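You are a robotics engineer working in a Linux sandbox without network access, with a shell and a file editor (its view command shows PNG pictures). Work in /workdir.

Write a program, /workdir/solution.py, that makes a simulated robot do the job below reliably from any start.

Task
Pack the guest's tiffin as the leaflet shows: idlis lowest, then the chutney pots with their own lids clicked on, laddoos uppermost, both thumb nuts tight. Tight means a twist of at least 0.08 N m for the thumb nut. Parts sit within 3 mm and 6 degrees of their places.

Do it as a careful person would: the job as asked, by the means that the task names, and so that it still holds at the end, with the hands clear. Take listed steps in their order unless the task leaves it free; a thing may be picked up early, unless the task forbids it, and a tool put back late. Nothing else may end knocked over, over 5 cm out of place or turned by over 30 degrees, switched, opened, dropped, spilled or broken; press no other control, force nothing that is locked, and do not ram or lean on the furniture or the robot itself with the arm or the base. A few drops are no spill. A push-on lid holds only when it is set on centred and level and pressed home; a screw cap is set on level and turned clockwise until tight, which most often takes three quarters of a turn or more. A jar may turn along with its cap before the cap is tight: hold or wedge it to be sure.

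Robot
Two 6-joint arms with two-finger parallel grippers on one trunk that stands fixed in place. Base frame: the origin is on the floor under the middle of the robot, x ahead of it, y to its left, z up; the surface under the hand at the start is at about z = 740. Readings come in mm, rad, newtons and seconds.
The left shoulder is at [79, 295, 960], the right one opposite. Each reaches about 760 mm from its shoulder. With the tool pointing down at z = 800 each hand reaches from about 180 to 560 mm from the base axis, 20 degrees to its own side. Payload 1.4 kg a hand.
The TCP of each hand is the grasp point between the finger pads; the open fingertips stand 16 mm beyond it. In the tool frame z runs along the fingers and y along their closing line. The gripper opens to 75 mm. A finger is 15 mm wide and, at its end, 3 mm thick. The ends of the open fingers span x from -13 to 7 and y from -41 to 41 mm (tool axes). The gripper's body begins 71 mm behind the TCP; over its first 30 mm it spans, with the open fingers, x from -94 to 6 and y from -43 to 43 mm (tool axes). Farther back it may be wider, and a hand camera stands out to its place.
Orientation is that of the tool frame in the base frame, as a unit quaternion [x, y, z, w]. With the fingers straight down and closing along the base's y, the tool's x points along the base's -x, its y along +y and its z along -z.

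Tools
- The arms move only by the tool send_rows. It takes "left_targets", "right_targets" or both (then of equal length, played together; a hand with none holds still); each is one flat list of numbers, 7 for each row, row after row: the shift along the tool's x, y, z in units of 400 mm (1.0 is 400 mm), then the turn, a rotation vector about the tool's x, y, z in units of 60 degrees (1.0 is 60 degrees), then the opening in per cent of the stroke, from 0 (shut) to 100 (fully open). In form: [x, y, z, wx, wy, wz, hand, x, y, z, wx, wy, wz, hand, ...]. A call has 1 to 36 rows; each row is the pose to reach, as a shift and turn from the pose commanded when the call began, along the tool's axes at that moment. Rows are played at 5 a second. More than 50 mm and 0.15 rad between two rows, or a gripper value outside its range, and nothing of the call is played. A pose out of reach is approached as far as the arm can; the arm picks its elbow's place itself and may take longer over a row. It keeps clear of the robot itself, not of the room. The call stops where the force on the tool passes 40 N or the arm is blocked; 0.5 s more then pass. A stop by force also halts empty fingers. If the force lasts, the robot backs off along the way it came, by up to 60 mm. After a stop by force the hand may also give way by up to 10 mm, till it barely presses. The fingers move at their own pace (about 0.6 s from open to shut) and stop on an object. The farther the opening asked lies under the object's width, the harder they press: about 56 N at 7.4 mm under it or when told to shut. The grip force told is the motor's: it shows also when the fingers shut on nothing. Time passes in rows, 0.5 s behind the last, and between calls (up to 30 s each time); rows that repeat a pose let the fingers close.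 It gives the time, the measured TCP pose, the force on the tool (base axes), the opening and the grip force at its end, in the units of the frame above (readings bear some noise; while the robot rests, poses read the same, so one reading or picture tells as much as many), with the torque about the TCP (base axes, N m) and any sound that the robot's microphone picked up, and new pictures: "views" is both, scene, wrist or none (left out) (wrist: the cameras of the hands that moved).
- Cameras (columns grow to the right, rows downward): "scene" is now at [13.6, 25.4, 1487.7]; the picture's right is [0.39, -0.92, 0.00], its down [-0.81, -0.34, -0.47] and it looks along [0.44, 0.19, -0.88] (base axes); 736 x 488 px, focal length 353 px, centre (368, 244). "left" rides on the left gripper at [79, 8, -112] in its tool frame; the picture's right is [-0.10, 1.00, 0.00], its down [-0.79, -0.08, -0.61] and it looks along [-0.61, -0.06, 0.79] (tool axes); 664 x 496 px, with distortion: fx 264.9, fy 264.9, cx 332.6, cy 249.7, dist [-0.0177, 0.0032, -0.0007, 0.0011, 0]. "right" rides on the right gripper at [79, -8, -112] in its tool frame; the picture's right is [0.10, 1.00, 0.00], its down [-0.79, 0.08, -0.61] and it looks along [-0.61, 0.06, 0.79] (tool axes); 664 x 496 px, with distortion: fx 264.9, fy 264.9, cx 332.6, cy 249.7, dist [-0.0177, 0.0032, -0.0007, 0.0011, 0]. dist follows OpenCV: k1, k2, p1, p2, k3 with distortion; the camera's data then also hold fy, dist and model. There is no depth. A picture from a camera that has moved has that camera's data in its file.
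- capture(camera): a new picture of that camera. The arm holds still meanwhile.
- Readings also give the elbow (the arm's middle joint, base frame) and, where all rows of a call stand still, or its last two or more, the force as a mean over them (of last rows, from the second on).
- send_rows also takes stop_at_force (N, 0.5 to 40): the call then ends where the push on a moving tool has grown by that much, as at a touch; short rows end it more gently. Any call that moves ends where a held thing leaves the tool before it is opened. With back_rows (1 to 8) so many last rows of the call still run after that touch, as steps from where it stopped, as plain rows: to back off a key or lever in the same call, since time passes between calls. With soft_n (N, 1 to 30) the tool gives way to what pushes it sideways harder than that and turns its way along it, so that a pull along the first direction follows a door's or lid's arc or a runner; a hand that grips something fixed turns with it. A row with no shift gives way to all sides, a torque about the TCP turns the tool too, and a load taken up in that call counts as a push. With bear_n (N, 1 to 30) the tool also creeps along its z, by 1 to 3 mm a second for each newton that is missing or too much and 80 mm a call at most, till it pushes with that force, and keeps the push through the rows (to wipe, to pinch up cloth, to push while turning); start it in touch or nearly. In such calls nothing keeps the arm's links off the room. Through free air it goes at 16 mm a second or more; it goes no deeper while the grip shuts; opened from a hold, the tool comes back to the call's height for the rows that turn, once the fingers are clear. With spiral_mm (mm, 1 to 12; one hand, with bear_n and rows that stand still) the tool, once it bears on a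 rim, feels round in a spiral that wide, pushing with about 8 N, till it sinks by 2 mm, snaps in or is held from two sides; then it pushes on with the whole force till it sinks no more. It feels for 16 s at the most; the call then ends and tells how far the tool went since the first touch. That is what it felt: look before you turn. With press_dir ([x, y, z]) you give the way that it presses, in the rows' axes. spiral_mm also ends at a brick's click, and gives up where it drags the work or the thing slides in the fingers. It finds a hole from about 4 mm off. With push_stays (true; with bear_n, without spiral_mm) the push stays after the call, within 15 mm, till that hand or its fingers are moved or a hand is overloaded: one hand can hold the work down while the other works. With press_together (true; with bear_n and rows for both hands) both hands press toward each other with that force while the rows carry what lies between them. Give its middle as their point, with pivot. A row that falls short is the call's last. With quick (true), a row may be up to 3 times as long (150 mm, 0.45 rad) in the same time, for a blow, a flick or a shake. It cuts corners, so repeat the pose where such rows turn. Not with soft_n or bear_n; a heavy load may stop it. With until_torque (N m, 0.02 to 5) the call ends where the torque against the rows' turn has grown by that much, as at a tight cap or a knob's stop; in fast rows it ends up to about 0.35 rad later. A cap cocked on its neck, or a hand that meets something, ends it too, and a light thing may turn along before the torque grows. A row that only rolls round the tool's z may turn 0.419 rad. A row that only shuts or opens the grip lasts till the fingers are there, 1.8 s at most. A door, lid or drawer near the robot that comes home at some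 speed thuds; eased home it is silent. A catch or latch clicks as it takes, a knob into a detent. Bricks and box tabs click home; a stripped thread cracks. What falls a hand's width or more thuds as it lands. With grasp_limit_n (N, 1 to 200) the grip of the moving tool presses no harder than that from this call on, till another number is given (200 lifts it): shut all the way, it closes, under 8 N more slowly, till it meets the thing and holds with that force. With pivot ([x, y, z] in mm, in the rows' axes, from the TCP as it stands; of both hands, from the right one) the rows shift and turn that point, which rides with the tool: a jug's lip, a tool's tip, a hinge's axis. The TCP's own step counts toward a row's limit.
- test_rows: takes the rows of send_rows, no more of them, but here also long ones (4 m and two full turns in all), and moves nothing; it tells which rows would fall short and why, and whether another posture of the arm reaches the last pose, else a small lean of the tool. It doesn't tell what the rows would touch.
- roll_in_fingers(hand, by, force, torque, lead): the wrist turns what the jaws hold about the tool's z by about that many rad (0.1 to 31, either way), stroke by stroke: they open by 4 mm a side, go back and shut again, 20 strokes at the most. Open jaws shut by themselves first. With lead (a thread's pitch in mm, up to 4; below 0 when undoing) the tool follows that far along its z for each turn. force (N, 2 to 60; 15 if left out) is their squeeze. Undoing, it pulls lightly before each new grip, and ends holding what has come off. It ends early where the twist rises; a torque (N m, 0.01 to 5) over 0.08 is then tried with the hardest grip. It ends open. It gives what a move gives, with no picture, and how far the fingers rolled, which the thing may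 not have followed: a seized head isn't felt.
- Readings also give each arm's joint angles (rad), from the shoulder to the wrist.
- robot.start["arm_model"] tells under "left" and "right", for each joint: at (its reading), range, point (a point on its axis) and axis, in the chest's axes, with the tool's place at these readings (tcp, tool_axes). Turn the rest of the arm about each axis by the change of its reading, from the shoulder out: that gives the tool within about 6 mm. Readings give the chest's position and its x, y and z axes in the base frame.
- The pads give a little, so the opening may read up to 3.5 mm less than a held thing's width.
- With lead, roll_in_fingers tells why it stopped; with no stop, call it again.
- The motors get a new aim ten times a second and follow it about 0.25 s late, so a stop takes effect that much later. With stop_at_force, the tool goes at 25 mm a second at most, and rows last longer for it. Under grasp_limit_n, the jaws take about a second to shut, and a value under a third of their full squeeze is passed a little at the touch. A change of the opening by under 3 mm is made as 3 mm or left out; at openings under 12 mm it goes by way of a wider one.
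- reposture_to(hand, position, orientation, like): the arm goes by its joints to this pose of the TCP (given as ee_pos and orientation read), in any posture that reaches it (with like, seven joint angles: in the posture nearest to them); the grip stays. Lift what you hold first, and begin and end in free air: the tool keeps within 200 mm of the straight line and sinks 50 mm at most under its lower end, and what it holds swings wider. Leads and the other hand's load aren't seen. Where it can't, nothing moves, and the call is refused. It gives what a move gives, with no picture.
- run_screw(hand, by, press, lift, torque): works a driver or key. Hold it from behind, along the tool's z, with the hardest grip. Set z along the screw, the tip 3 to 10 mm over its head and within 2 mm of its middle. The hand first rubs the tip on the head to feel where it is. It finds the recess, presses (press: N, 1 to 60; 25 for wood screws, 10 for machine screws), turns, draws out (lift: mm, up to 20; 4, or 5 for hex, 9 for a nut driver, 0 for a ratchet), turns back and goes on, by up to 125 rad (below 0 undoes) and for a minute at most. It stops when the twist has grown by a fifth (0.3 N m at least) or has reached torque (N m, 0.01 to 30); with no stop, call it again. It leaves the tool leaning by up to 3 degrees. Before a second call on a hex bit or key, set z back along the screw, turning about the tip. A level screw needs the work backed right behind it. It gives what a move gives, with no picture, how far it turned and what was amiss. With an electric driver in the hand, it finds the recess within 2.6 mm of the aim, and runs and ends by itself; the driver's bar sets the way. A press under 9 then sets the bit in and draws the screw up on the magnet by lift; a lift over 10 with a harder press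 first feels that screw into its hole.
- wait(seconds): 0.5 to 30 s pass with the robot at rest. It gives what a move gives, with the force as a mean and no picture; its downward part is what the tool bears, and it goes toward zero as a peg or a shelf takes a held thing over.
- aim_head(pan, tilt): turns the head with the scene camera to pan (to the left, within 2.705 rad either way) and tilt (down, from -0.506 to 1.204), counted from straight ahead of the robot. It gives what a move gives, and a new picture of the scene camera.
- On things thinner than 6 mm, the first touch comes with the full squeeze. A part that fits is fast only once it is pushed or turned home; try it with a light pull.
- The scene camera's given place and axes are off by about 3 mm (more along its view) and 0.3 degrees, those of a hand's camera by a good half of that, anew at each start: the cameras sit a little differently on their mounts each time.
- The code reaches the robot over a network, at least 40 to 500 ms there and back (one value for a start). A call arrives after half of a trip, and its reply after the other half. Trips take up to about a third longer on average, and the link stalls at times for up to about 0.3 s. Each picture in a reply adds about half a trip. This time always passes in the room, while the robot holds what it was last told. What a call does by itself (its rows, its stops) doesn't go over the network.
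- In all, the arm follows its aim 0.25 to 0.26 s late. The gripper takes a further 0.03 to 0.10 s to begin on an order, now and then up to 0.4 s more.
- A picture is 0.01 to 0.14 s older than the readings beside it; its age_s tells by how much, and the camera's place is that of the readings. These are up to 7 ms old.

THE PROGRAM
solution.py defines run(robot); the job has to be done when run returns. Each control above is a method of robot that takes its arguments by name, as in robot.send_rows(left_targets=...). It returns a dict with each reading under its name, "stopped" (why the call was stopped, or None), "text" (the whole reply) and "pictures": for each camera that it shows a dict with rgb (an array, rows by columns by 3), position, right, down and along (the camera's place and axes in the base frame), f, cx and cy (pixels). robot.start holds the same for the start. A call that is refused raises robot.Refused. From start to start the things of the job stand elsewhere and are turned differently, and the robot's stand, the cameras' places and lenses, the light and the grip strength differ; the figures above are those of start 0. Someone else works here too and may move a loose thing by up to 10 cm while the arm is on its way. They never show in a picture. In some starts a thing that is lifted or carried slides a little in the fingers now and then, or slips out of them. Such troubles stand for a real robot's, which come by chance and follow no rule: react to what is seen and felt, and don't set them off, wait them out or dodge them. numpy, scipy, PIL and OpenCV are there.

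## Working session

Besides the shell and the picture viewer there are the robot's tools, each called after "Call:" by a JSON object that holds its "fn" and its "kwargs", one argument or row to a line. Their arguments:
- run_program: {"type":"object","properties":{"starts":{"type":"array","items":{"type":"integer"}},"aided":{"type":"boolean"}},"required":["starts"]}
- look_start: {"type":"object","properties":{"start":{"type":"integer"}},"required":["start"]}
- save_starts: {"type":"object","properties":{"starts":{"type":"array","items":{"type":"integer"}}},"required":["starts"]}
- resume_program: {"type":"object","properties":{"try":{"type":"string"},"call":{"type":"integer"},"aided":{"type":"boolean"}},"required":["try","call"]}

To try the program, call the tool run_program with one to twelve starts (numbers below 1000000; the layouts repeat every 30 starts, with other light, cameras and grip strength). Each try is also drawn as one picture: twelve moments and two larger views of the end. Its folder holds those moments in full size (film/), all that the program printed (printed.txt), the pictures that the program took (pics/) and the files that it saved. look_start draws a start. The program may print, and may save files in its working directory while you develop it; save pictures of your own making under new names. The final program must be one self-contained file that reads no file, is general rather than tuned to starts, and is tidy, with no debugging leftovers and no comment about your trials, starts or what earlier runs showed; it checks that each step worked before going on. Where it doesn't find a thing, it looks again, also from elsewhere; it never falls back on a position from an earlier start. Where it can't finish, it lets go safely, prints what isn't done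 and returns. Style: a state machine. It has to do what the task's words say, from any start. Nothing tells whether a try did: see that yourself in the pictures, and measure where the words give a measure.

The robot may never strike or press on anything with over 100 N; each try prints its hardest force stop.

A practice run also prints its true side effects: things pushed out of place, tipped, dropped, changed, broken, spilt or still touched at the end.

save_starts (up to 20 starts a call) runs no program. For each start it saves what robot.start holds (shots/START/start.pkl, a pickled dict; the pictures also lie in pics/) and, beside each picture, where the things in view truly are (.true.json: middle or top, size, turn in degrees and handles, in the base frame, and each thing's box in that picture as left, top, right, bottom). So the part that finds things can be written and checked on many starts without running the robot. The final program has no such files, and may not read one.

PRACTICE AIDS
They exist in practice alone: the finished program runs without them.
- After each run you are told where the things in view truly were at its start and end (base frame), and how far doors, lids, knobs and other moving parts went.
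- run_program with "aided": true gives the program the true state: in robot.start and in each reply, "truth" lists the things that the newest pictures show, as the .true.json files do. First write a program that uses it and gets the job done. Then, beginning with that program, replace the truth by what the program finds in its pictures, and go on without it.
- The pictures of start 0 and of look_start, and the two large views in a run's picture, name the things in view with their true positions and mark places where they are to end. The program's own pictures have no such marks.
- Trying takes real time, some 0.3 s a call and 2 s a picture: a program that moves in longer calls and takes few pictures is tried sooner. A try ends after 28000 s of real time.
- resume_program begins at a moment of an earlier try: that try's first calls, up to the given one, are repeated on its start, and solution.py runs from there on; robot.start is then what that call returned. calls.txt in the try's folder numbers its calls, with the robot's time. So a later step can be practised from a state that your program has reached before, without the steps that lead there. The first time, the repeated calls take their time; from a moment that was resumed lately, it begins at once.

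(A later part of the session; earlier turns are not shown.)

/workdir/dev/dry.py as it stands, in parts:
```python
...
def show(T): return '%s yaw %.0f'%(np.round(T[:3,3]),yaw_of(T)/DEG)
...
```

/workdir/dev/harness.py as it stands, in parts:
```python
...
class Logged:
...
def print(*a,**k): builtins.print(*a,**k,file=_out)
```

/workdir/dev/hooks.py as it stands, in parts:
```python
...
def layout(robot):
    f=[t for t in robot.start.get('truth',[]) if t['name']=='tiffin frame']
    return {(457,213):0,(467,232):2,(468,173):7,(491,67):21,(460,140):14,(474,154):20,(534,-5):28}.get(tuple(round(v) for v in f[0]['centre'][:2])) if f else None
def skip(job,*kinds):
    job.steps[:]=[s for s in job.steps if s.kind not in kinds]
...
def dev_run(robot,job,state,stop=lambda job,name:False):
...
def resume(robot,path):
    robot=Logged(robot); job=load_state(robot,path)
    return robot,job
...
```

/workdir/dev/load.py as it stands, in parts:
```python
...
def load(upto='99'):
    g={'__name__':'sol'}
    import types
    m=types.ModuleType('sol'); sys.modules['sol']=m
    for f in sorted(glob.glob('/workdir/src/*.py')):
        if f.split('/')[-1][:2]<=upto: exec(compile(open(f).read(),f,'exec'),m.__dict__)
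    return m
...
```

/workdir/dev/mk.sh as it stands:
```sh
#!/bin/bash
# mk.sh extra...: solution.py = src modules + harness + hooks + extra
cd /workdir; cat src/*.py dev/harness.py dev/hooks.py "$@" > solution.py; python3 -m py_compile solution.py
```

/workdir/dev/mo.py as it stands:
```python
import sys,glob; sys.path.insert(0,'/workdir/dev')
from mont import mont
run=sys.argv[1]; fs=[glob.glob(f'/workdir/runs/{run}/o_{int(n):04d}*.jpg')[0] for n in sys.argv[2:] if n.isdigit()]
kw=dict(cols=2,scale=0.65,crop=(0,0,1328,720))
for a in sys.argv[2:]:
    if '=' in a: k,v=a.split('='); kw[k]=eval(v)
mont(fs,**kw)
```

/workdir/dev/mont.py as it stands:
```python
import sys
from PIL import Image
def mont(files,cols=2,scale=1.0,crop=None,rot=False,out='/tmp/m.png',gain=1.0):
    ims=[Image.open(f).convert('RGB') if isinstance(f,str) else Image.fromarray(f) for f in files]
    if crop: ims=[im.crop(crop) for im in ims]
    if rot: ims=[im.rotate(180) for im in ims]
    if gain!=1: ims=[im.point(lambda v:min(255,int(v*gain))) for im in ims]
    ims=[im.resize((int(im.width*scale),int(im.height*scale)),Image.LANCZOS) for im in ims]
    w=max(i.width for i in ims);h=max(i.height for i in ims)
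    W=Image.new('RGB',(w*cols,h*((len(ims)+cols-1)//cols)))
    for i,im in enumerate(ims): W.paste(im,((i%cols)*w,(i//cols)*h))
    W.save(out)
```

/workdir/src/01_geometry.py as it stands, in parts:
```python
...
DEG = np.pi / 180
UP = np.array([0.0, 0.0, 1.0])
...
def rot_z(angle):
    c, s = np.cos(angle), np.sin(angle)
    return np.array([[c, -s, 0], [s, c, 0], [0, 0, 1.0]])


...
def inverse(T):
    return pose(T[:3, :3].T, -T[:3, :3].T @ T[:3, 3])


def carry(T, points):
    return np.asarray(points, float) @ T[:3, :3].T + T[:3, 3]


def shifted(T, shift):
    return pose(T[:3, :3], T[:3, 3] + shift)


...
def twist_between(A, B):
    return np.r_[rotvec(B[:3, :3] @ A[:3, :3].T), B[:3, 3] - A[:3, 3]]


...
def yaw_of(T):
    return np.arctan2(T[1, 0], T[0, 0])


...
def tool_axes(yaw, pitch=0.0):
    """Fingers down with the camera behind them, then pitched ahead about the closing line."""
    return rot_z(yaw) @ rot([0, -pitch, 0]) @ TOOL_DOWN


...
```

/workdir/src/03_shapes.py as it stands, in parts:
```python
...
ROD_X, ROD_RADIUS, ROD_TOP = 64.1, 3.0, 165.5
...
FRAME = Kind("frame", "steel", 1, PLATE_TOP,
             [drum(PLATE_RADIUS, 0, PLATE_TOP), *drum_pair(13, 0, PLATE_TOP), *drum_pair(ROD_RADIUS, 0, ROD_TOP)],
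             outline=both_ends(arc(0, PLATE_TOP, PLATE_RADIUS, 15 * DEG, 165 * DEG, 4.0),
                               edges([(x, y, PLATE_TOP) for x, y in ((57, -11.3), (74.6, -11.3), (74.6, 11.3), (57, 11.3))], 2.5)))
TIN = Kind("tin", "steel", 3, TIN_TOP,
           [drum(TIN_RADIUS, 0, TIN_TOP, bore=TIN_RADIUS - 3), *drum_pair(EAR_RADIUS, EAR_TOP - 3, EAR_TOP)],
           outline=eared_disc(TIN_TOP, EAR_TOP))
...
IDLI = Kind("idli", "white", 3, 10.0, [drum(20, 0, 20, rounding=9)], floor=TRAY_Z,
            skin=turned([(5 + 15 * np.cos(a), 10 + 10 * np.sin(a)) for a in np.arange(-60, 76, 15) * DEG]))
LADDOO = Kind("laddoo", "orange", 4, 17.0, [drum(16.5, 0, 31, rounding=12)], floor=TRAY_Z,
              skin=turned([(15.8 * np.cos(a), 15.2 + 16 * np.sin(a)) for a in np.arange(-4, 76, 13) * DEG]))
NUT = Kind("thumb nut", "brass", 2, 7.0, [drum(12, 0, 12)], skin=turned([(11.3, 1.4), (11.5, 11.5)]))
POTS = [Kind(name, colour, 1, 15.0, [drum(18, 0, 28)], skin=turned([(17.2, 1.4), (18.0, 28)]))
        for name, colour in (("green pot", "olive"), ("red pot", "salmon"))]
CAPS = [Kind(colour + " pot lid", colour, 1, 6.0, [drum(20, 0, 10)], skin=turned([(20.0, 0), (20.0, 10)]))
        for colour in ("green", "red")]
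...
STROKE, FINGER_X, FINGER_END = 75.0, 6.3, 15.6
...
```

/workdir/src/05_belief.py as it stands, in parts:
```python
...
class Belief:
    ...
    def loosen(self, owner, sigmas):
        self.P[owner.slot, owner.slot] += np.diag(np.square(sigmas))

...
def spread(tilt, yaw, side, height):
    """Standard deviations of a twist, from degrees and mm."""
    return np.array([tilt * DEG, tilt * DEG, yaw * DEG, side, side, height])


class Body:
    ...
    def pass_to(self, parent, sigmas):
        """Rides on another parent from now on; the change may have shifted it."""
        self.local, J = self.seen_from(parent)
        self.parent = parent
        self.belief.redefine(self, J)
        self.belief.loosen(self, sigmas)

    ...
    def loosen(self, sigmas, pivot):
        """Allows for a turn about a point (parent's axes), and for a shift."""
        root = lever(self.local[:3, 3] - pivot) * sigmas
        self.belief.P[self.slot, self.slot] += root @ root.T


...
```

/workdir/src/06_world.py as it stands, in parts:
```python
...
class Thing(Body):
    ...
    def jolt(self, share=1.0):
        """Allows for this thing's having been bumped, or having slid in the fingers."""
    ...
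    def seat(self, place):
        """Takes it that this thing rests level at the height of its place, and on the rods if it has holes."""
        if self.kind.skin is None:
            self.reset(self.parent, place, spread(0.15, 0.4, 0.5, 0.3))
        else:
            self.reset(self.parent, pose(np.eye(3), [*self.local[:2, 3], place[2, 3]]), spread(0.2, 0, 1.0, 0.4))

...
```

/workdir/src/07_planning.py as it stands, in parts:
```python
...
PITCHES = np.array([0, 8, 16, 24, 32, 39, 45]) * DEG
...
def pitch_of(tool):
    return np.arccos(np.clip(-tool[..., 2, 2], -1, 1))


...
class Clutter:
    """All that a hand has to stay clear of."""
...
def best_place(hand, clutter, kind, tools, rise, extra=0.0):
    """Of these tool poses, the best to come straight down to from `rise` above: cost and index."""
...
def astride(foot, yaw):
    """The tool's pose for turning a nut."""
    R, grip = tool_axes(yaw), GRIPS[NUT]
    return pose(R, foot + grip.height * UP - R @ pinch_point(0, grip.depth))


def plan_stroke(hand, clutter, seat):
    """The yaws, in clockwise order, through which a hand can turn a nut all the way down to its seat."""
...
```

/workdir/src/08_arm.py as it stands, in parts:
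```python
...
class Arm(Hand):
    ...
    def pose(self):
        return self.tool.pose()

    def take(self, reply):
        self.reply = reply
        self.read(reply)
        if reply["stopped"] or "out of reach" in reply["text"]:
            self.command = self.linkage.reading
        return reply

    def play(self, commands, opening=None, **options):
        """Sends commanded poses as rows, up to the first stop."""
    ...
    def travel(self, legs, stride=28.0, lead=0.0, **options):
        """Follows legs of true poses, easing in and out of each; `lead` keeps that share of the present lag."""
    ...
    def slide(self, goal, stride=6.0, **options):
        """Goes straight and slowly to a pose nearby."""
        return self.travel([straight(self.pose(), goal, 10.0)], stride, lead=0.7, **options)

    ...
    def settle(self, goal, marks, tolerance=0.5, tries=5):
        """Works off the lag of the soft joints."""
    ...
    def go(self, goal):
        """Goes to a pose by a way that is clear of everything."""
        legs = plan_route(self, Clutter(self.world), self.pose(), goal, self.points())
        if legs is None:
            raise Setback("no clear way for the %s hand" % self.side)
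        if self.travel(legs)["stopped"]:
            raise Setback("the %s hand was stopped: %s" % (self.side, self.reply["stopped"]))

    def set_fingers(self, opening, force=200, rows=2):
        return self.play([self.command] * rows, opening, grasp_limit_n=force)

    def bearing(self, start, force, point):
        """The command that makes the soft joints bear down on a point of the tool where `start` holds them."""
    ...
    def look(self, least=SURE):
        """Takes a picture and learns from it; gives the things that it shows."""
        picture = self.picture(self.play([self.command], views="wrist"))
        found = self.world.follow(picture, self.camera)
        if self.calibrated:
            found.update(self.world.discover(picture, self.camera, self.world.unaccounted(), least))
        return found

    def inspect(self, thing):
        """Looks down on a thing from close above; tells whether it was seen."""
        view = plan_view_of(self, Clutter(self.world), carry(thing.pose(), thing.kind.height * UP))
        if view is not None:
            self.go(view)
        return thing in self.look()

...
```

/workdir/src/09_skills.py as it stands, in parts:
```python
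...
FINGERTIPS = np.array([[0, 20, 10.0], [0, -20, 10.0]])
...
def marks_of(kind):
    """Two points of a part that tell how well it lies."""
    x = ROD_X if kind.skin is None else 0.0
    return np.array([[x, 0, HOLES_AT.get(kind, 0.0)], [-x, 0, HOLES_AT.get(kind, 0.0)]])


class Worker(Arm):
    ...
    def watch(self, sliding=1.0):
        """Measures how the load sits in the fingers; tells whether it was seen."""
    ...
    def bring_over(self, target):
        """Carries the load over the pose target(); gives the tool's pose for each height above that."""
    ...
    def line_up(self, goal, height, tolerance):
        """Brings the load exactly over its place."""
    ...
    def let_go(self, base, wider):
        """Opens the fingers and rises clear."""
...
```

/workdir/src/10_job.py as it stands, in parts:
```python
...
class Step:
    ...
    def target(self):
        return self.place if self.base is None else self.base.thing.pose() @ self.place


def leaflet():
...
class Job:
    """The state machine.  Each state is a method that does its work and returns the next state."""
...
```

```bash
cd /workdir; cat > dev/x3.py <<'E'
def upgrade(job,*kinds):
    old=[s for s in job.steps if s.done]; job.steps[:]=leaflet(); skip(job,*kinds)
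    for s,o in zip(job.steps,old):
        assert s.kind is o.kind
        s.thing,s.done=o.thing,True
        if s.base is None: s.place=o.place
        else: s.thing.pass_to(s.base.thing,np.zeros(6)); s.thing.seat(s.place)
def ft(arm,tag=''):
    r=arm.reply; print('     #%d'%arm.robot.n,tag,'F',r[arm.side+'_ft_force'],'T',r[arm.side+'_ft_torque'],'w %.1f'%arm.width,'pose',arm.pose()[:3,3].round(1),'lag',np.r_[twist_between(arm.linkage.reading,arm.command)[:3]/DEG,twist_between(arm.linkage.reading,arm.command)[3:]].round(1),'| '+r['text'].split('\n')[0][:200])
def screw(self):
    arm,nut,step,frame=self.move.arm,self.move.thing,self.step,self.frame
    yaws=plan_stroke(arm,Clutter(self.world),step.target()[:3,3]); print('stroke',yaws[[0,-1]]/DEG)
    top=ROD_TOP-step.place[2,3]
    def goal(h,yaw=yaws[0]):
        T=astride(step.target()[:3,3]+h*UP,yaw)
        if arm.load is None: return T
        P=T@nut.local; return pose(rot_z(yaw_of(P)),step.target()[:3,3]+h*UP)@inverse(nut.local)
    arm.go(goal(top+45)); arm.watch(2); arm.slide(goal(top+5),10); arm.line_up(goal,top+4,0.5); ft(arm,'lined')
    arm.slide(goal(top-5),2); arm.watch(); ft(arm,'down')
    h=top-5
    def turn(h,ys,**k): return arm.travel([[goal(h,y) for y in ys]],stride=40,lead=0.0,**k)
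    turn(h,yaws,until_torque=0.15); ft(arm,'turned'); arm.watch()
    arm.load=None; arm.set_fingers(33); nut.pass_to(frame,spread(2,1,1.5,1.5)); arm.look(); print('   nut',show(nut.local))
    own=step is self.steps[-2]
    for k in range(30 if own else 8):
        nut.loosen(spread(0.3,0,0.2,1.0),nut.local[:3,3])
        h=nut.local[2,3]-step.place[2,3]
        if own:
            turn(h,yaws[::-1]); arm.look(); h=nut.local[2,3]-step.place[2,3]; arm.settle(goal(h),FINGERTIPS,1.0,2); arm.set_fingers(0,15,2); ft(arm,'shut')
            r=turn(h-0.5,yaws,until_torque=0.15); ft(arm,'turned'); arm.set_fingers(33)
        else:
            if k==0: turn(h,yaws[::-1][:len(yaws)//2])
            arm.settle(goal(h,np.arctan2(-arm.pose()[1,0],-arm.pose()[0,0])),FINGERTIPS,1.0,3)
            r=arm.take(self.robot.roll_in_fingers(hand=arm.side,by=9.0,force=15,torque=0.15,lead=1.0)); arm.command=arm.linkage.reading; ft(arm,'rolled'); print(r['text'][:600]); arm.opening=arm.width
            arm.look()
        frame.jolt(0.2); print('   k',k,'nut',show(nut.local),'frame',show(frame.pose()))
        if r['stopped'] or 'twist' in r['text']:
            step.setbacks+=1
            if step.setbacks>1: break
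    step.thing=nut; arm.slide(shifted(arm.pose(),50*UP))
    return self.check
Job.screw=screw
_grasps=grasps
def grasps(kind):
    f=_grasps(kind); return f[:1] if kind is NUT else f
def put_in(self):
    step,arm=self.step,self.move.arm
    if step.kind not in CAPS: return _put_in(self)
    thing=arm.load; goal=arm.bring_over(step.target)
    for h in (30,7):
        arm.slide(goal(h),10); arm.line_up(goal,h,0.7)
    marks=carry(thing.local,marks_of(thing.kind))
    arm.slide(goal(0),2); arm.watch(); ft(arm,'down')
    if step.kind is CAPS[0]:
        arm.set_fingers(0,40)
        start=arm.command
        for f in (4,8,12,16,20,24,28):
            r=arm.play([arm.bearing(start,g,marks[0]) for g in (f-3,f-2,f-1,f,f)]); ft(arm,'press %d'%f); print('      ',show(thing.pose()))
            if r['stopped'] or 'click' in r['text']: print(r['text']); break
        arm.play([arm.bearing(start,g,marks[0]) for g in np.linspace(f,0,6)]); arm.watch()
    arm.let_go(step.base.thing,5); step.thing=thing
    arm.inspect(thing); print('   cap',show(thing.local))
    if step.kind is CAPS[1]:
        thing.seat(step.place); cap=thing
        tools=np.array([pose(R,carry(cap.pose(),10*UP)-R@[1+4*np.sin(p),0,FINGER_END]) for p in PITCHES[:4] for y in np.arange(0,360,15)*DEG for R in [tool_axes(y,p)]])
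        c,i=best_place(arm,Clutter(self.world,[cap]),FRAME,tools,60,pitch_of(tools)/(10*DEG)); tool=inverse(cap.pose())@tools[i]
        g=lambda h: shifted(cap.pose()@tool,h*UP)
        arm.set_fingers(0,10); arm.go(g(40)); arm.look(); arm.slide(g(4)); arm.settle(g(4),FINGERTIPS*[1,0,1],0.8); arm.slide(g(-1),2); start=arm.command; ft(arm,'touch')
        for f in (4,8,12,16,20,24,28):
            r=arm.play([arm.bearing(start,q,[0,0,FINGER_END]) for q in (f-3,f-2,f-1,f,f)]); ft(arm,'press %d'%f)
            if r['stopped'] or 'click' in r['text']: print(r['text']); break
        arm.play([arm.bearing(start,q,[0,0,FINGER_END]) for q in np.linspace(f,0,6)]); arm.slide(g(30))
    return self.check
_put_in=Job.put_in; Job.put_in=put_in
def run(robot):
    clock=robot.start['clock']
    if clock==0:
        robot=Logged(robot); job=Job(robot); n=layout(robot); print('layout',n)
        if n==0: skip(job,LADDOO,*POTS,*CAPS); del job.steps[5:]
        if n==7: skip(job,IDLI,*POTS,*CAPS); del job.steps[2:4]; del job.steps[6:]; [setattr(s,'base',job.steps[1]) for s in job.steps[2:]]
        return dev_run(robot,job,job.survey)
    for run,call,kinds in (('016_start21',228,(IDLI,LADDOO,*POTS,*CAPS)),('016_start2',230,(IDLI,LADDOO))):
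        if abs(pickle.load(open(f'/workdir/runs/{run}/log.pkl','rb'))[call][2]['clock']-clock)<3: break
    open('first.txt','w').write(str(call))
    robot,job=resume(robot,glob.glob(f'/workdir/runs/{run}/state_{call:04d}*')[0]); upgrade(job,*kinds)
    dev_run(robot,job,job.choose,lambda job,name: call==230 and job.step.kind is TIN)
E
dev/mk.sh dev/x3.py; ls runs/016_start21/state*228* runs/016_start2/state*230*; python3 - <<'E'
import pickle
for r,c in (('016_start21',228),('016_start2',230)): print(pickle.load(open(f'/workdir/runs/{r}/log.pkl','rb'))[c][2]['clock'])
E
sed -n '225,231p' runs/016_start21/calls.txt | cut -c1-100
```

```text
runs/016_start2/state_0230_5choose.pkl
runs/016_start21/state_0228_5choose.pkl
459.6
452.6
225 455.1 s send_rows
226 456.0 s send_rows
227 458.7 s send_rows
228 459.6 s send_rows
229 461.3 s send_rows
230 467.3 s send_rows
231 468.2 s send_rows
```

Call:
{"fn": "resume_program", "kwargs": {
  "try": "016_start21",
  "call": 228,
  "aided": true
}}

```text
start 21: the program ran to its end; ended at 1143 s after 314 calls; force stops 0; side effects: none; picture: runs/018_start21/film.png
truly, at the start (base frame, mm): tiffin frame middle [491.0, 67.0, 823.0], turned -100.0 degrees; tiffin tin middle [286.0, 285.0, 763.0], turned -28.0 degrees; tiffin tin middle [313.0, 543.0, 763.0], turned 127.0 degrees; tiffin tin middle [541.0, 275.0, 763.0], turned -100.0 degrees; tiffin lid middle [516.0, 462.0, 752.0], turned -111.0 degrees; tiffin handle middle [326.0, 108.0, 761.0], turned -110.0 degrees; small idli middle [506.0, -134.0, 754.0], turned -87.0 degrees; small idli middle [510.0, -214.0, 754.0], turned -87.0 degrees; small idli middle [515.0, -294.0, 754.0], turned -87.0 degrees; laddoo middle [429.0, -120.0, 759.0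], turned -87.0 degrees; laddoo middle [433.0, -185.0, 759.0], turned -87.0 degrees; laddoo middle [436.0, -250.0, 759.0], turned -87.0 degrees; laddoo middle [440.0, -315.0, 759.0], turned -87.0 degrees; green chutney pot middle [367.0, -430.0, 754.0], turned 34.0 degrees; red chutney pot middle [317.0, -232.0, 754.0], turned 96.0 degrees; thumb nut middle [238.0, 108.0, 746.0], turned 131.0 degrees
truly, at the end (base frame, mm): tiffin frame middle [395.0, 12.0, 823.0], turned -88.0 degrees; tiffin tin middle [396.0, 12.0, 848.0], turned -88.0 degrees; tiffin tin middle [396.0, 11.0, 768.0], turned -87.0 degrees; tiffin tin middle [396.0, 11.0, 808.0], turned 93.0 degrees; tiffin lid middle [395.0, 12.0, 877.0], turned -88.0 degrees; tiffin handle middle [396.0, 11.0, 911.0], turned -89.0 degrees; small idli middle [506.0, -134.0, 754.0], turned -87.0 degrees; small idli middle [510.0, -214.0, 754.0], turned -87.0 degrees; small idli middle [515.0, -294.0, 754.0], turned -87.0 degrees; laddoo middle [429.0, -120.0, 759.0], turned -87.0 degrees; laddoo middle [433.0, -185.0, 759.0], turned -87.0 degrees; laddoo middle [436.0, -250.0, 759.0], turned -87.0 degrees; laddoo middle [440.0, -315.0, 759.0], turned -87.0 degrees; green chutney pot middle [367.0, -430.0, 754.0], turned 34.0 degrees; red chutney pot middle [317.0, -232.0, 754.0], turned 96.0 degrees; thumb nut middle [398.0, -52.0, 907.0], turned -4.0 degrees
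```

Call:
{"fn": "resume_program", "kwargs": {
  "try": "016_start2",
  "call": 230,
  "aided": true
}}

```text
start 2: the program ran to its end; ended at 561 s after 61 calls; force stops 0; side effects: none; picture: runs/019_start2/film.png
truly, at the start (base frame, mm): tiffin frame middle [467.0, 232.0, 823.0], turned 118.0 degrees; tiffin tin middle [248.0, 378.0, 763.0], turned 107.0 degrees; tiffin tin middle [271.0, 571.0, 763.0], turned 0.0 degrees; tiffin tin middle [395.0, 415.0, 763.0], turned -90.0 degrees; tiffin lid middle [543.0, 606.0, 752.0], turned -101.0 degrees; tiffin handle middle [254.0, 119.0, 761.0], turned 1.0 degrees; small idli middle [462.0, 25.0, 754.0], turned -90.0 degrees; small idli middle [462.0, -55.0, 754.0], turned -90.0 degrees; small idli middle [462.0, -135.0, 754.0], turned -90.0 degrees; laddoo middle [386.0, 43.0, 759.0], turned -90.0 degrees; laddoo middle [386.0, -22.0, 759.0], turned -90.0 degrees; laddoo middle [386.0, -87.0, 759.0], turned -90.0 degrees; laddoo middle [386.0, -152.0, 759.0], turned -90.0 degrees; green chutney pot middle [243.0, 181.0, 754.0], turned -143.0 degrees; red chutney pot middle [214.0, -203.0, 754.0], turned 78.0 degrees; thumb nut middle [212.0, 23.0, 746.0], turned -98.0 degrees
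truly, at the end (base frame, mm): tiffin frame middle [368.0, 161.0, 823.0], turned 59.0 degrees; tiffin tin middle [248.0, 378.0, 763.0], turned 107.0 degrees; tiffin tin middle [368.0, 162.0, 808.0], turned -121.0 degrees; tiffin tin middle [368.0, 161.0, 768.0], turned -121.0 degrees; tiffin lid middle [543.0, 606.0, 752.0], turned -101.0 degrees; tiffin handle middle [310.0, -149.0, 761.0], turned -90.0 degrees; small idli middle [462.0, 25.0, 754.0], turned -90.0 degrees; small idli middle [462.0, -55.0, 754.0], turned -90.0 degrees; small idli middle [462.0, -135.0, 754.0], turned -90.0 degrees; laddoo middle [386.0, 43.0, 759.0], turned -90.0 degrees; laddoo middle [386.0, -22.0, 759.0], turned -90.0 degrees; laddoo middle [386.0, -87.0, 759.0], turned -90.0 degrees; laddoo middle [386.0, -152.0, 759.0], turned -90.0 degrees; red chutney pot middle [390.0, 149.0, 803.0], turned 166.0 degrees; thumb nut middle [212.0, 23.0, 746.0], turned -98.0 degrees; thumb nut middle [571.0, -52.0, 746.0], turned 172.0 degrees
```

```bash
cd /workdir; cut -c1-210 runs/019_start2/out.txt | sed 's/| clock.*//'
```

```text
#230 == choose step 5 green pot lid
   plan left green pot lid [278.4  -5.2 740.3] yaw 1.7 tilt 0.2 pitch 0 to [350.5 172.1 812.5] yaw 59.8 tilt 0.0 1.1s
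#230 == fetch step 5 green pot lid
    #231 fingers 54.0 -> 53.9  F 0.2
  #233 look 10 green pot lid 0.77/1.00 [278.4  -5.1 740.3] yaw 1.7 tilt 0.2
  #235 look 8 green pot lid 0.92/1.00 [278.4  -5.1 740.3] yaw 1.6 tilt 0.2
    settle 1.6 -> 1.6 (0)
    settle 1.0 -> 0.6 (1)
    #238 fingers 0.0 -> 40.9  F 11.1
  #241 look 8 green pot lid 0.97/0.65 [278.   -3.5 745.6] yaw 1.7 tilt 2.3 inhand [ 1.5  0.9  0.  -0.5  0.3  0.6]
#241 == put_in step 5 green pot lid
  #243 look 15 green pot lid 0.97/0.65 [348.7 169.7 920. ] yaw 69.3 tilt 2.6 inhand [-2.   1.3  0.2  0.5 -0.1 -0.5]
  #245 look 13 green pot lid 0.90/0.65 [351.5 174.4 845.3] yaw 70.1 tilt 1.9 inhand [-0.4 -1.1 -0.  -0.3  0.   0.2]
    settle 2.2 -> 0.7 (4)
  #250 look 14 green pot lid 0.94/0.65 [350.5 172.3 843. ] yaw 70.1 tilt 0.2 inhand [-0.1 -0.3  0.  -0.1  0.   0.1]
  #252 look 12 green pot lid 0.81/0.65 [351.4 172.1 821.3] yaw 70.0 tilt 0.1 inhand [ 0.1  0.1  0.1 -0.7 -0.   0.4]
    settle 1.4 -> 0.6 (5)
  #258 look 12 green pot lid 0.91/0.67 [354.6 171.4 815.1] yaw 69.5 tilt 5.0 inhand [-2.4  4.4  0.6 -4.8 -0.5  4.6]
    settle 5.2 -> 0.9 (5)
  #264 look 12 green pot lid 0.77/0.65 [350.6 173.6 819.6] yaw 69.6 tilt 1.5 inhand [ 1.4 -0.2  0.4  0.3  0.1  0.1]
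  #266 look 12 green pot lid 0.88/0.67 [351.4 173.5 817.1] yaw 69.7 tilt 1.0 inhand [ 0.4  0.7  0.3 -0.6 -0.   0.5]
     #266 down F [-0.9, 1.4, 1.7] T [-0.04, 0.06, -0.04] w 40.9 pose [342.9 177.7 838.7] lag [ 0.2  0.4  0.  -0.5  0.8 -2.4] 
    #267 fingers 0.0 -> 40.6  F 36.3
     #268 press 4 F [-1.1, 0.7, 1.0] T [0.02, 0.01, 0.01] w 40.6 pose [342.6 177.8 833.6] lag [ 0.4  0.7 -0.  -3.3  2.1 -3.7] 
       [351.  173.8 811.8] yaw 69.6 tilt 1.1
     #269 press 8 F [-2.3, 1.6, 4.7] T [-0.06, -0.05, 0.02] w 40.6 pose [342.9 177.7 831.7] lag [ 1.   1.8 -0.  -6.8  4.3 -8. ] 
       [351.4 173.7 810. ] yaw 69.6 tilt 0.9
     #270 press 12 F [0.2, -0.4, 10.0] T [-0.03, -0.07, 0.02] w 40.6 pose [343.4 177.9 831.2] lag [  1.6   2.8   0.  -10.6   6.  -13.7] 
       [352.  173.8 809.5] yaw 69.5 tilt 0.7
     #271 press 16 F [1.1, -1.0, 10.4] T [-0.02, -0.07, 0.0] w 40.6 pose [343.9 177.6 830.6] lag [  2.1   3.8  -0.1 -14.4   8.5 -19.1] 
       [352.6 173.5 809. ] yaw 69.6 tilt 0.7
     #272 press 20 F [-0.3, 0.3, 11.2] T [-0.07, -0.06, -0.03] w 40.6 pose [345.4 176.5 827.9] lag [  2.8   4.8  -0.2 -19.3  12.  -22.4] 
       [354.1 172.3 806.3] yaw 69.7 tilt 0.8
     #273 press 24 F [1.1, -0.3, 17.5] T [-0.07, -0.11, 0.0] w 40.6 pose [345.4 176.4 827.2] lag [  3.3   5.2  -0.2 -23.   14.1 -27.6] 
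       [354.  172.2 805.5] yaw 69.6 tilt 0.8
     #274 press 28 F [0.6, 0.3, 20.5] T [-0.08, -0.08, 0.0] w 40.6 pose [345.  176.8 826.9] lag [  3.9   6.1  -0.3 -26.7  15.3 -33. ] 
       [353.6 172.7 805.3] yaw 69.5 tilt 0.8
  #276 look 12 green pot lid 0.77/0.54 [351.5 172.5 811.4] yaw 69.4 tilt 1.1 inhand [ 0.4 -0.9  0.3 -0.7 -0.2  0. ]
    #278 fingers 45.3 -> 45.3  F 0.0
  #281 look 12 green pot lid 0.94/1.00 [344.6 176.6 810.8] yaw 59.8 tilt 4.0
   cap [-2.2  5.  21.4] yaw 0.9 tilt 4.0
#281 == check step 5 green pot lid
  #282 look 11 green pot lid 0.92/1.00 [345.3 173.7 810.6] yaw 60.1 tilt 4.2
  #284 look 11 green pot lid 0.98/1.00 [345.4 173.8 810.2] yaw 60.4 tilt 3.7
   SEEN [-3.8  3.2 20.8] yaw 1.8 tilt 3.7 [-3.8  3.2 -3.2] [1.4 1.4 0.9]
   RESULT green pot lid [-3.8  3.2 24. ] yaw 0.0 tilt 0.0 off [-3.8  3.2  0. ]
#284 == choose step 6 red pot lid
   SETBACK neither hand can take the red pot lid
#284 == recover step 6 red pot lid
    #285 fingers 51.3 -> 51.5  F 0.1
  #287 look 13 green pot lid 0.88/1.00 [344.5 174.2 813.2] yaw 58.7 tilt 0.1
#287 == choose step 6 red pot lid
   SETBACK neither hand can take the red pot lid
#287 == recover step 6 red pot lid
    #288 fingers 57.5 -> 57.4  F 0.1
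  #290 look 16 green pot lid 0.79/0.98 [344.5 174.2 813. ] yaw 58.7 tilt 0.2
#290 == choose step 6 red pot lid
   SETBACK neither hand can take the red pot lid
#290 == recover step 6 red pot lid
    #291 fingers 63.4 -> 63.5  F 0.0
Traceback (most recent call last):
  File "solution.py", line 2101, in dev_run
    try: state=state()
               ~~~~~^^
  File "solution.py", line 1989, in recover
    arm.slide(lifted(arm, arm.pose(), arm.pose()[2, 3] + 70), 14)
    ~~~~~~~~~^^^^^^^^^^^^^^^^^^^^^^^^^^^^^^^^^^^^^^^^^^^^^^^^^^^^
  File "solution.py", line 1536, in slide
    return self.travel([straight(self.pose(), goal, 10.0)], stride, lead=0.7, **options)
                        ~~~~~~~~^^^^^^^^^^^^^^^^^^^^^^^^^
  File "solution.py", line 1263, in straight
    twist = twist_between(start, end)
  File "solution.py", line 66, in twist_between
    return np.r_[rotvec(B[:3, :3] @ A[:3, :3].T), B[:3, 3] - A[:3, 3]]
                        ~^^^^^^^^
TypeError: 'NoneType' object is not subscriptable

END clock 561.4 cpu 16 real 722
```

```bash
cd /workdir; cut -c1-200 runs/018_start21/out.txt | sed 's/| clock.*//' | head -75
```

```text
#228 == choose step 5 handle
   plan left handle [327.3 108.2 740.1] yaw 69.9 tilt 0.1 pitch 24 to [399.2   9.1 890.2] yaw 89.9 tilt 0.1 0.1s
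#228 == fetch step 5 handle
    #229 fingers 32.0 -> 31.9  F 0.1
  #231 look 10 handle 1.00/0.73 [327.3 108.2 740.1] yaw 69.9 tilt 0.1 | truth [326. 108. 761.] yaw -110 tilt 0 z [740.0, 783.0]
  #233 look 5 handle 1.00/0.71 [327.3 108.2 740.1] yaw 69.9 tilt 0.1 | truth [326. 108. 761.] yaw -110 tilt 0 z [740.0, 783.0]
    settle 2.9 -> 1.2 (1)
    settle 0.9 -> 0.7 (1)
    #237 fingers 0.0 -> 13.0  F 50.6
  #240 look 7 handle 1.00/0.57 [322.8 111.5 745.4] yaw 69.8 tilt 0.9 | truth [321. 111. 766.] yaw -110 tilt 0 z [745.0, 788.0] inhand [-1.2  0.6  0.5  0.4  0.9 -0.5]
#240 == thread step 5 handle
  #242 look 11 handle UNSEEN [399.2  13.2 915.8] yaw 90.2 tilt 0.7 | truth [398.  12. 937.] yaw -90 tilt 1 z [915.0, 959.0] inhand [-0.  0. -0. -0.  0. -0.]
  #244 look 11 handle UNSEEN [399.3   9.4 911.4] yaw 90.2 tilt 0.4 | truth [398.   9. 932.] yaw -90 tilt 1 z [910.0, 955.0] inhand [ 0.  0.  0. -0. -0. -0.]
    settle 1.1 -> 0.4 (5)
  #250 look 11 handle UNSEEN [399.5   9.  908.6] yaw 89.9 tilt 0.1 | truth [398.   8. 929.] yaw -90 tilt 1 z [907.0, 952.0] inhand [-0.  0. -0.  0. -0. -0.]
    settle 0.7 -> 0.4 (5)
  #256 look 11 handle UNSEEN [398.4   8.8 909.8] yaw 89.8 tilt 0.3 | truth [397.   8. 930.] yaw -90 tilt 1 z [908.0, 953.0] inhand [ 0. -0. -0. -0. -0.  0.]
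    settle 1.1 -> 2.0 (5)
  #263 look 11 handle UNSEEN [399.1   9.5 897.7] yaw 89.9 tilt 0.2 | truth [398.   8. 919.] yaw -90 tilt 1 z [896.0, 941.0] inhand [ 0.  0.  0. -0. -0.  0.]
  #265 look 12 handle UNSEEN [398.8   9.8 892.7] yaw 89.8 tilt 0.4 | truth [397.   9. 913.] yaw -90 tilt 0 z [891.0, 935.0] inhand [ 0.  0. -0. -0. -0.  0.]
  #267 look 10 handle UNSEEN [399.5   9.8 891. ] yaw 89.8 tilt 0.4 | truth [398.   9. 912.] yaw -90 tilt 1 z [889.0, 934.0] inhand [-0.  0.  0.  0.  0. -0.]
    #269 fingers 24.0 -> 24.1  F 0.0
#270 == check step 5 handle
  #271 look 11 handle UNSEEN [400.   10.4 891. ] yaw 90.0 tilt 0.4 | truth [398.   9. 911.] yaw -90 tilt 0 z [890.0, 933.0]
  #273 look 10 handle UNSEEN [400.   10.4 891. ] yaw 90.0 tilt 0.4 | truth [398.   9. 911.] yaw -90 tilt 0 z [890.0, 933.0]
   SEEN [  1.7  -0.9 150.9] yaw 0.3 tilt 0.5 [ 1.7 -0.9  0.7] [2.9 2.4 2.3]
   RESULT handle [  0.    0.  150.2] yaw 0.0 tilt 0.0 off [0. 0. 0.]
#273 == choose step 6 thumb nut
   plan left thumb nut [248.9  30.4 739.9] yaw 0.1 tilt 0.1 pitch 0 to [399.4  72.9 894.2] yaw 89.7 tilt 0.2 0.2s
#273 == fetch step 6 thumb nut
    #274 fingers 37.0 -> 37.1  F 0.0
  #276 look 11 thumb nut 0.90/1.00 [248.9  30.4 740. ] yaw 0.1 tilt 0.1 | truth [248.  30. 746.] yaw -54 tilt 0 z [740.0, 752.0]
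  #278 look 9 thumb nut 0.88/1.00 [248.9  30.4 740. ] yaw 0.1 tilt 0.1 | truth [248.  30. 746.] yaw -54 tilt 0 z [740.0, 752.0]
    settle 0.5 -> 0.5 (0)
    settle 0.9 -> 0.9 (0)
    #280 fingers 0.0 -> 22.9  F 21.1
  #283 look 9 thumb nut 1.00/0.48 [247.3  32.2 748.5] yaw 0.1 tilt 1.2 | truth [247.  32. 754.] yaw -55 tilt 1 z [748.0, 760.0] inhand [-0.1 -1.2 -0.   0.1  0.  -0.1]
#283 == screw step 6 thumb nut
stroke [80. 30.]
  #285 look 5 thumb nut 1.00/0.48 [397.2  71.3 950.9] yaw 39.6 tilt 1.5 | truth [396.  71. 957.] yaw -15 tilt 1 z [951.0, 963.0] inhand [-0.4 -1.2  0.  -0.1  0.2 -0.1]
  #287 look 5 thumb nut 1.00/0.46 [396.5  73.8 908. ] yaw 40.2 tilt 0.2 | truth [396.  73. 914.] yaw -15 tilt 2 z [908.0, 921.0] inhand [ 0.7  0.6  0.   0.  -0.  -0. ]
    settle 2.1 -> 1.4 (5)
  #293 look 5 thumb nut 1.00/0.48 [399.7  73.8 909.2] yaw 40.2 tilt 0.4 | truth [399.  73. 916.] yaw -15 tilt 2 z [909.0, 922.0] inhand [ 0.2  0.5  0.   0.  -0.  -0. ]
    settle 1.5 -> 0.3 (5)
  #299 look 5 thumb nut 1.00/0.46 [398.7  73.4 909.1] yaw 40.1 tilt 0.5 | truth [398.  73. 915.] yaw -15 tilt 1 z [909.0, 922.0] inhand [ 0.4  0.2  0.   0.  -0.   0. ]
     #299 lined F [-0.3, -0.2, -0.4] T [-0.03, -0.01, 0.02] w 22.9 pose [398.8  73.1 925.5] lag [-0.5 -0.4 -0.2 -0.1 -1.2  4.2] 
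  #301 look 5 thumb nut 1.00/0.46 [397.   73.6 905. ] yaw 40.0 tilt 1.2 | truth [396.  73. 912.] yaw -15 tilt 1 z [905.0, 918.0] inhand [ 0.8  0.7  0.1  0.1 -0.1 -0. ]
     #301 down F [1.3, -0.5, 1.2] T [0.11, 0.06, 0.01] w 22.9 pose [397.2  73.4 921.5] lag [-0.4 -0.  -0.2  0.8 -1.6 -1.3] 
     #302 turned F [-3.3, 1.2, -1.8] T [-0.08, -0.03, 0.04] w 23.0 pose [399.6  73.7 917.4] lag [ 0.3 -0.3 -0.5 -0.7 -0.2  0.7] 
  #303 look 9 thumb nut 0.95/0.44 [399.6  73.4 901.1] yaw -9.4 tilt 1.0 | truth [399.  73. 907.] yaw -65 tilt 0 z [901.0, 913.0] inhand [ 0.5 -0.3  0.   0.2  0.   0. ]
    #304 fingers 33.0 -> 33.0  F 0.0
  #305 look 9 thumb nut 0.98/0.94 [399.8  73.8 900.7] yaw -9.5 tilt 4.1 | truth [399.  73. 907.] yaw -65 tilt 0 z [901.0, 913.0]
   nut [ 64.1  -0.8 160.7] yaw -99.3 tilt 4.3
  #307 look 4 thumb nut 0.90/0.81 [399.7  73.5 900.3] yaw -9.5 tilt 3.9 | truth [399.  73. 907.] yaw -65 tilt 0 z [901.0, 913.0]
    settle 1.7 -> 1.3 (2)
    #310 fingers 0.0 -> 23.1  F 15.2
     #310 shut F [-0.2, 0.8, 0.1] T [-0.04, 0.01, 0.01] w 23.1 pose [399.9  72.8 920.8] lag [-0.  -0.  -0.2 -0.7 -0.7  0. ] 
     #311 turned F [-0.5, 0.2, 0.6] T [-0.04, 0.06, 0.07] w 23.0 pose [399.9  73.5 920.7] lag [ 0.5  0.3 -0.7 -1.3  0.5 -1.9] 
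    #312 fingers 33.0 -> 33.0  F 0.1
   k 0 nut [ 64.1  -0.6 160.3] yaw -99.3 tilt 4.1 frame [398.8   9.1 740.2] yaw 89.8 tilt 0.1
  #314 look 5 thumb nut 0.90/0.81 [399.3  73.7 900.3] yaw -9.6 tilt 4.2 | truth [399.  73. 907.] yaw -113 tilt 0 z [901.0, 913.0]
    settle 2.0 -> 0.8 (1)
    #316 fingers 0.0 -> 22.9  F 11.1
     #316 shut F [2.6, -0.8, 0.6] T [0.05, 0.06, -0.03] w 22.9 pose [399.4  72.2 920. ] lag [ 0.1 -0.1  0.   0.1 -0.2  0.1] 
     #317 turned F [-1.8, 0.7, -0.9] T [0.04, 0.05, 0.02] w 22.9 pose [398.4  73.5 919.9] lag [ 0.4 -0.  -0.7  0.1  0.6 -1.2] 
    #318 fingers 33.0 -> 32.9  F 0.1
   k 1 nut [ 64.2  -0.5 160.3] yaw -99.3 tilt 4.3 frame [398.5   9.2 740.2] yaw 89.7 tilt 0.1
  #320 look 4 thumb nut 0.92/0.77 [399.4  74.  899.9] yaw -9.4 tilt 4.2 | truth [399.  73. 906.] yaw -163 tilt 0 z [900.0, 912.0]
    settle 2.5 -> 1.2 (2)
    #323 fingers 0.0 -> 23.1  F 13.7
     #323 shut F [1.3, -1.0, 0.5] T [0.0, 0.04, -0.04] w 23.1 pose [399.4  72.5 920.2] lag [-0.1 -0.1 -0.   0.7 -0.3  1.3] 
     #324 turned F [-3.9, 1.3, -0.8] T [0.0, 0.02, 0.09] w 23.1 pose [398.3  73.7 919.9] lag [ 0.7 -0.1 -0.9  0.3  0.3 -1.7] 
    #325 fingers 33.0 -> 33.1  F 0.1
   k 2 nut [ 64.2  -0.6 159.9] yaw -99.3 tilt 4.4 frame [398.6   9.4 740.2] yaw 89.9 tilt 0.1
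  #327 look 4 thumb nut 0.90/0.88 [399.2  73.7 899.9] yaw -9.4 tilt 4.4 | truth [399.  73. 906.] yaw 148 tilt 0 z [900.0, 912.0]
```

```bash
cd /workdir; grep -E "look|stroke|==|STOP|SETB|turned|rolled|Trace|Err" runs/018_start21/out.txt | sed -n '36,200p' | awk '/look/{print $1, $3, $6, $7,$8,$9, "truth", $(NF-9),$(NF-8),$(NF-7),$(NF-6),$(NF-5),$(NF-3),$(NF-1); next} /turned/{printf "%s Tz %s; ", $1, $10; next} {print}' | cut -c1-170; tail -5 runs/018_start21/out.txt | cut -c1-300
```

```text
#320 4 0.92/0.77 [399.4 74. 899.9] truth [399. 73. 906.] yaw -163 0 [900.0,
#324 Tz 0.09]; #327 4 0.90/0.88 [399.2 73.7 899.9] truth [399. 73. 906.] yaw 148 0 [900.0,
#330 Tz 0.02]; #333 5 0.93/0.83 [398.6 73.8 899.5] truth [398. 73. 906.] yaw 102 0 [900.0,
#336 Tz 0.04]; #339 5 0.90/0.88 [398.1 74.3 899.3] truth [398. 73. 906.] yaw 52 0 [900.0,
#342 Tz 0.05]; #345 5 0.86/0.88 [397.7 74.1 899. truth [398. 73. 906.] yaw 4 0 [900.0,
#348 Tz 0.05]; #351 4 0.95/0.83 [397.5 74.7 898.9] truth [397. 74. 906.] yaw -44 0 [900.0,
#355 Tz 0.07]; #358 5 0.95/0.92 [397.1 74.8 898.7] truth [397. 74. 906.] yaw -94 0 [900.0,
#360 Tz 0.04]; #363 5 0.93/0.85 [396.3 75.4 898.4] truth [396. 74. 905.] yaw -142 0 [899.0,
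#367 Tz 0.06]; #370 4 0.95/0.88 [396.4 75.4 898.4] truth [396. 74. 905.] yaw 168 0 [899.0,
#374 Tz 0.05]; #377 5 0.90/0.88 [396.1 75.7 897.9] truth [395. 74. 905.] yaw 119 0 [899.0,
#381 Tz 0.05]; #384 4 0.93/0.85 [395.6 75.7 897.8] truth [395. 74. 905.] yaw 74 0 [899.0,
#387 Tz -0.02]; #390 4 0.86/0.90 [395.6 75.6 897.6] truth [395. 74. 905.] yaw 24 0 [899.0,
#394 Tz 0.08]; #397 4 0.90/0.88 [395.6 76. 897.6] truth [395. 75. 905.] yaw -25 0 [899.0,
#401 Tz 0.04]; #404 4 0.93/0.88 [395.4 75.5 897.5] truth [395. 75. 905.] yaw -74 0 [899.0,
#407 Tz 0.08]; #410 4 0.90/0.88 [395.1 75.8 897.1] truth [395. 75. 904.] yaw -123 0 [898.0,
#413 Tz 0.02]; #416 4 0.90/0.85 [394.9 76. 897.1] truth [395. 75. 904.] yaw -171 0 [898.0,
#420 Tz 0.05]; #423 4 0.90/0.85 [394.7 75.8 897. truth [395. 75. 904.] yaw 139 0 [898.0,
#426 Tz 0.03]; #429 4 0.93/0.85 [394.7 75.9 896.7] truth [394. 75. 904.] yaw 89 0 [898.0,
#433 Tz 0.02]; #436 4 0.90/0.85 [395. 76.2 896.6] truth [394. 75. 904.] yaw 43 0 [898.0,
#439 Tz 0.08]; #442 4 0.90/0.88 [394.9 76.3 896.4] truth [394. 75. 904.] yaw -7 0 [898.0,
#445 Tz 0.04]; #448 4 0.97/0.83 [395. 76.5 896.4] truth [394. 75. 904.] yaw -55 0 [898.0,
#452 Tz 0.03]; #455 4 0.90/0.88 [394.9 76.7 896.3] truth [395. 75. 904.] yaw -104 0 [898.0,
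#458 Tz 0.07]; #461 4 0.93/0.83 [394.9 77.2 896.1] truth [394. 75. 903.] yaw -154 0 [897.0,
#465 Tz 0.02]; #468 4 0.93/0.88 [394.6 77. 896. truth [394. 75. 903.] yaw 159 0 [897.0,
#471 Tz 0.08]; #474 4 0.86/0.92 [394.2 76.4 895.7] truth [394. 76. 903.] yaw 108 0 [897.0,
#477 Tz 0.04]; #480 4 0.95/0.88 [393.9 77.1 895.7] truth [393. 76. 903.] yaw 60 0 [897.0,
#483 Tz 0.05]; #486 4 0.91/0.90 [393.8 77.2 895.5] truth [393. 76. 903.] yaw 14 0 [897.0,
#489 Tz 0.06]; #492 4 0.86/0.88 [393.7 77.5 895.3] truth [393. 76. 903.] yaw -36 0 [897.0,
#495 Tz 0.04]; #497 == check step 6 thumb nut
#498 10 0.96/1.00 [394. 77.5 896. truth nut 0.96/1.00 [394. 77.5 896. yaw tilt
#500 3 1.00/1.00 [394.2 77.9 895.8] truth [393. 76. 903.] yaw -84 0 [897.0,
#500 == choose step 7 thumb nut
#500 == fetch step 7 thumb nut
#504 4 0.94/1.00 [238.2 108.3 739.9] truth [238. 108. 746.] yaw 131 0 [740.0,
#506 3 0.90/1.00 [238.3 108.3 739.9] truth [238. 108. 746.] yaw 131 0 [740.0,
#513 3 1.00/0.48 [237.7 106.8 744.9] truth z [744.0, 756.0] inhand [-0.1 0. -0.
#513 == screw step 7 thumb nut
stroke [340. 280.]
#515 17 1.00/0.48 [400.3 -48.9 952. truth z [951.0, 963.0] inhand [-0.4 0. 0.1
#517 16 0.96/0.48 [396.3 -51.5 907.8] truth z [906.0, 919.0] inhand [-0.6 -0.1 -0.1
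#523 16 0.96/0.48 [399.5 -50.5 909.2] truth z [908.0, 921.0] inhand [-0.3 -0. 0.
#525 16 0.96/0.48 [400.2 -51. 901.5] truth z [901.0, 913.0] inhand [-0.7 -0. 0.1
#526 Tz 0.09]; #527 11 0.95/0.44 [399.9 -51.6 900.6] truth z [901.0, 913.0] inhand [-0.6 -0.1 0.
#529 11 0.82/0.94 [399.6 -51.2 900.9] truth [399. -52. 907.] yaw -7 0 [901.0,
   #532 STOP the arm has no room for the strokes
     #532 rolled F [-1.0, 0.2, 0.5] T [0.04, 0.03, 0.01] w 22.8 pose [400.3 -56.8 915.3] lag [0. 0. 0. 0. 0. 0.] | clock: 1095.0
#533 13 0.92/0.50 [399.6 -51. 901.8] truth [399. -52. 907.] yaw -9 0 [901.0,
   #537 STOP the arm has no room for the strokes
     #537 rolled F [0.3, 0.3, 0.2] T [-0.05, -0.06, 0.01] w 22.0 pose [399.1 -60.8 907.4] lag [0. 0. 0. 0. 0. 0.] | clock: 1131.2
#538 11 0.88/0.50 [398.2 -52.3 900.7] truth [398. -52. 907.] yaw -4 0 [901.0,
#539 == check step 7 thumb nut
#540 12 0.88/1.00 [398.4 -53.1 900.1] truth [398. -52. 907.] yaw -4 0 [901.0,
#542 10 1.00/1.00 [398.6 -53.1 900.3] truth [398. -52. 907.] yaw -4 0 [901.0,
#542 == choose step 99 None
#542 == finish step 99 None
   SEEN [-65.4  -0.3 159.9] yaw 127.8 tilt 7.5 [-1.3 -0.3  5.7] [0.4 0.4 0.7]
   RESULT thumb nut [-65.4  -0.3 154.2] yaw 0.0 tilt 0.0 off [-1.3 -0.3  0. ]
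#542 == choose step 99 None
#542 == finish step 99 None
END clock 1142.5 cpu 45 real 1366
```

```bash
cd /workdir; export OMP_NUM_THREADS=1; python3 - <<'E'
import pickle
L=pickle.load(open('runs/019_start2/log.pkl','rb'))
print(L[40][2]['text']); print([k for k in L[40][2]])
keys=set(L[40][2])
import glob
for f in sorted(glob.glob('runs/01[5689]*/log.pkl')):
    L=pickle.load(open(f,'rb')); base={l.split(':')[0] for l in L[-1][2]['text'].split('\n')}
    seen={}
    for i,(n,k,r) in enumerate(L[1:]):
        for l in r['text'].split('\n'):
            h=l.split(':')[0]
            if not h.startswith(('left','right','clock','chest','head','picture')): seen.setdefault(l[:110],i+1)
    print(f,list(seen.items())[:12])
E
python3 dev/mo.py 019_start2 252 258 266 276 281 284 "crop=(364,150,964,650)" scale=0.8 cols=3
```

```text
clock: 524.3
left_ee_pos: [343.9, 176.7, 830.4]
left_orientation: [0.204, 0.978, -0.028, 0.029]
left_ft_force: [0.2, -0.4, 10.0]
left_ft_torque: [-0.03, -0.07, 0.02]
left_width: 40.6
left_grip_force: 36.5
left_joint angles: [0.389, 0.394, 0.0, 1.962, 0.719, 1.527, -0.019]
left_elbow: [172.0, 253.9, 1204.0]
right_ee_pos: [398.0, -295.1, 1257.3]
right_orientation: [-0.004, 0.777, 0.027, 0.629]
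right_ft_force: [0.1, 0.9, -0.6]
right_ft_torque: [0.02, 0.05, -0.02]
right_width: 26.0
right_grip_force: 0.1
right_joint angles: [-0.023, -0.433, 0.0, 1.607, 0.606, 1.501, 0.023]
right_elbow: [-31.1, -298.0, 1200.0]
left joints allow a turn about the tool's z of: [2.094, -2.094]
chest position: [0.0, -0.0, 960.0]
chest axes: [[1.0, 0.0, 0.0001], [0.0, 1.0, 0.0001], [-0.0001, -0.0001, 1.0]]
head pan, tilt: [-0.148, 1.0]
['stopped', 'text', 'clock', 'left_ee_pos', 'left_orientation', 'left_ft_force', 'left_ft_torque', 'left_width', 'left_grip_force', 'left_joint angles', 'left_elbow', 'right_ee_pos', 'right_orientation', 'right_ft_force', 'right_ft_torque', 'right_width', 'right_grip_force', 'right_joint angles', 'right_elbow', "left joints allow a turn about the tool's z of", 'chest position', 'chest axes', 'head pan, tilt', 'truth', 'pictures']
runs/015_start0/log.pkl []
runs/015_start21/log.pkl []
runs/016_start0/log.pkl []
runs/016_start2/log.pkl [('stops so far: 1, the hardest at 41 N', 352), ('stopped in row 4 (left hand): the force on the tool passed its limit at 41 N (the readings are from after the ', 352)]
runs/016_start21/log.pkl []
runs/016_start7/log.pkl []
runs/018_start21/log.pkl [('fingers rolled: 0.052', 304), ('strokes: 3', 304), ('stopped: the arm has no room for the strokes', 304)]
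runs/019_start2/log.pkl []
```

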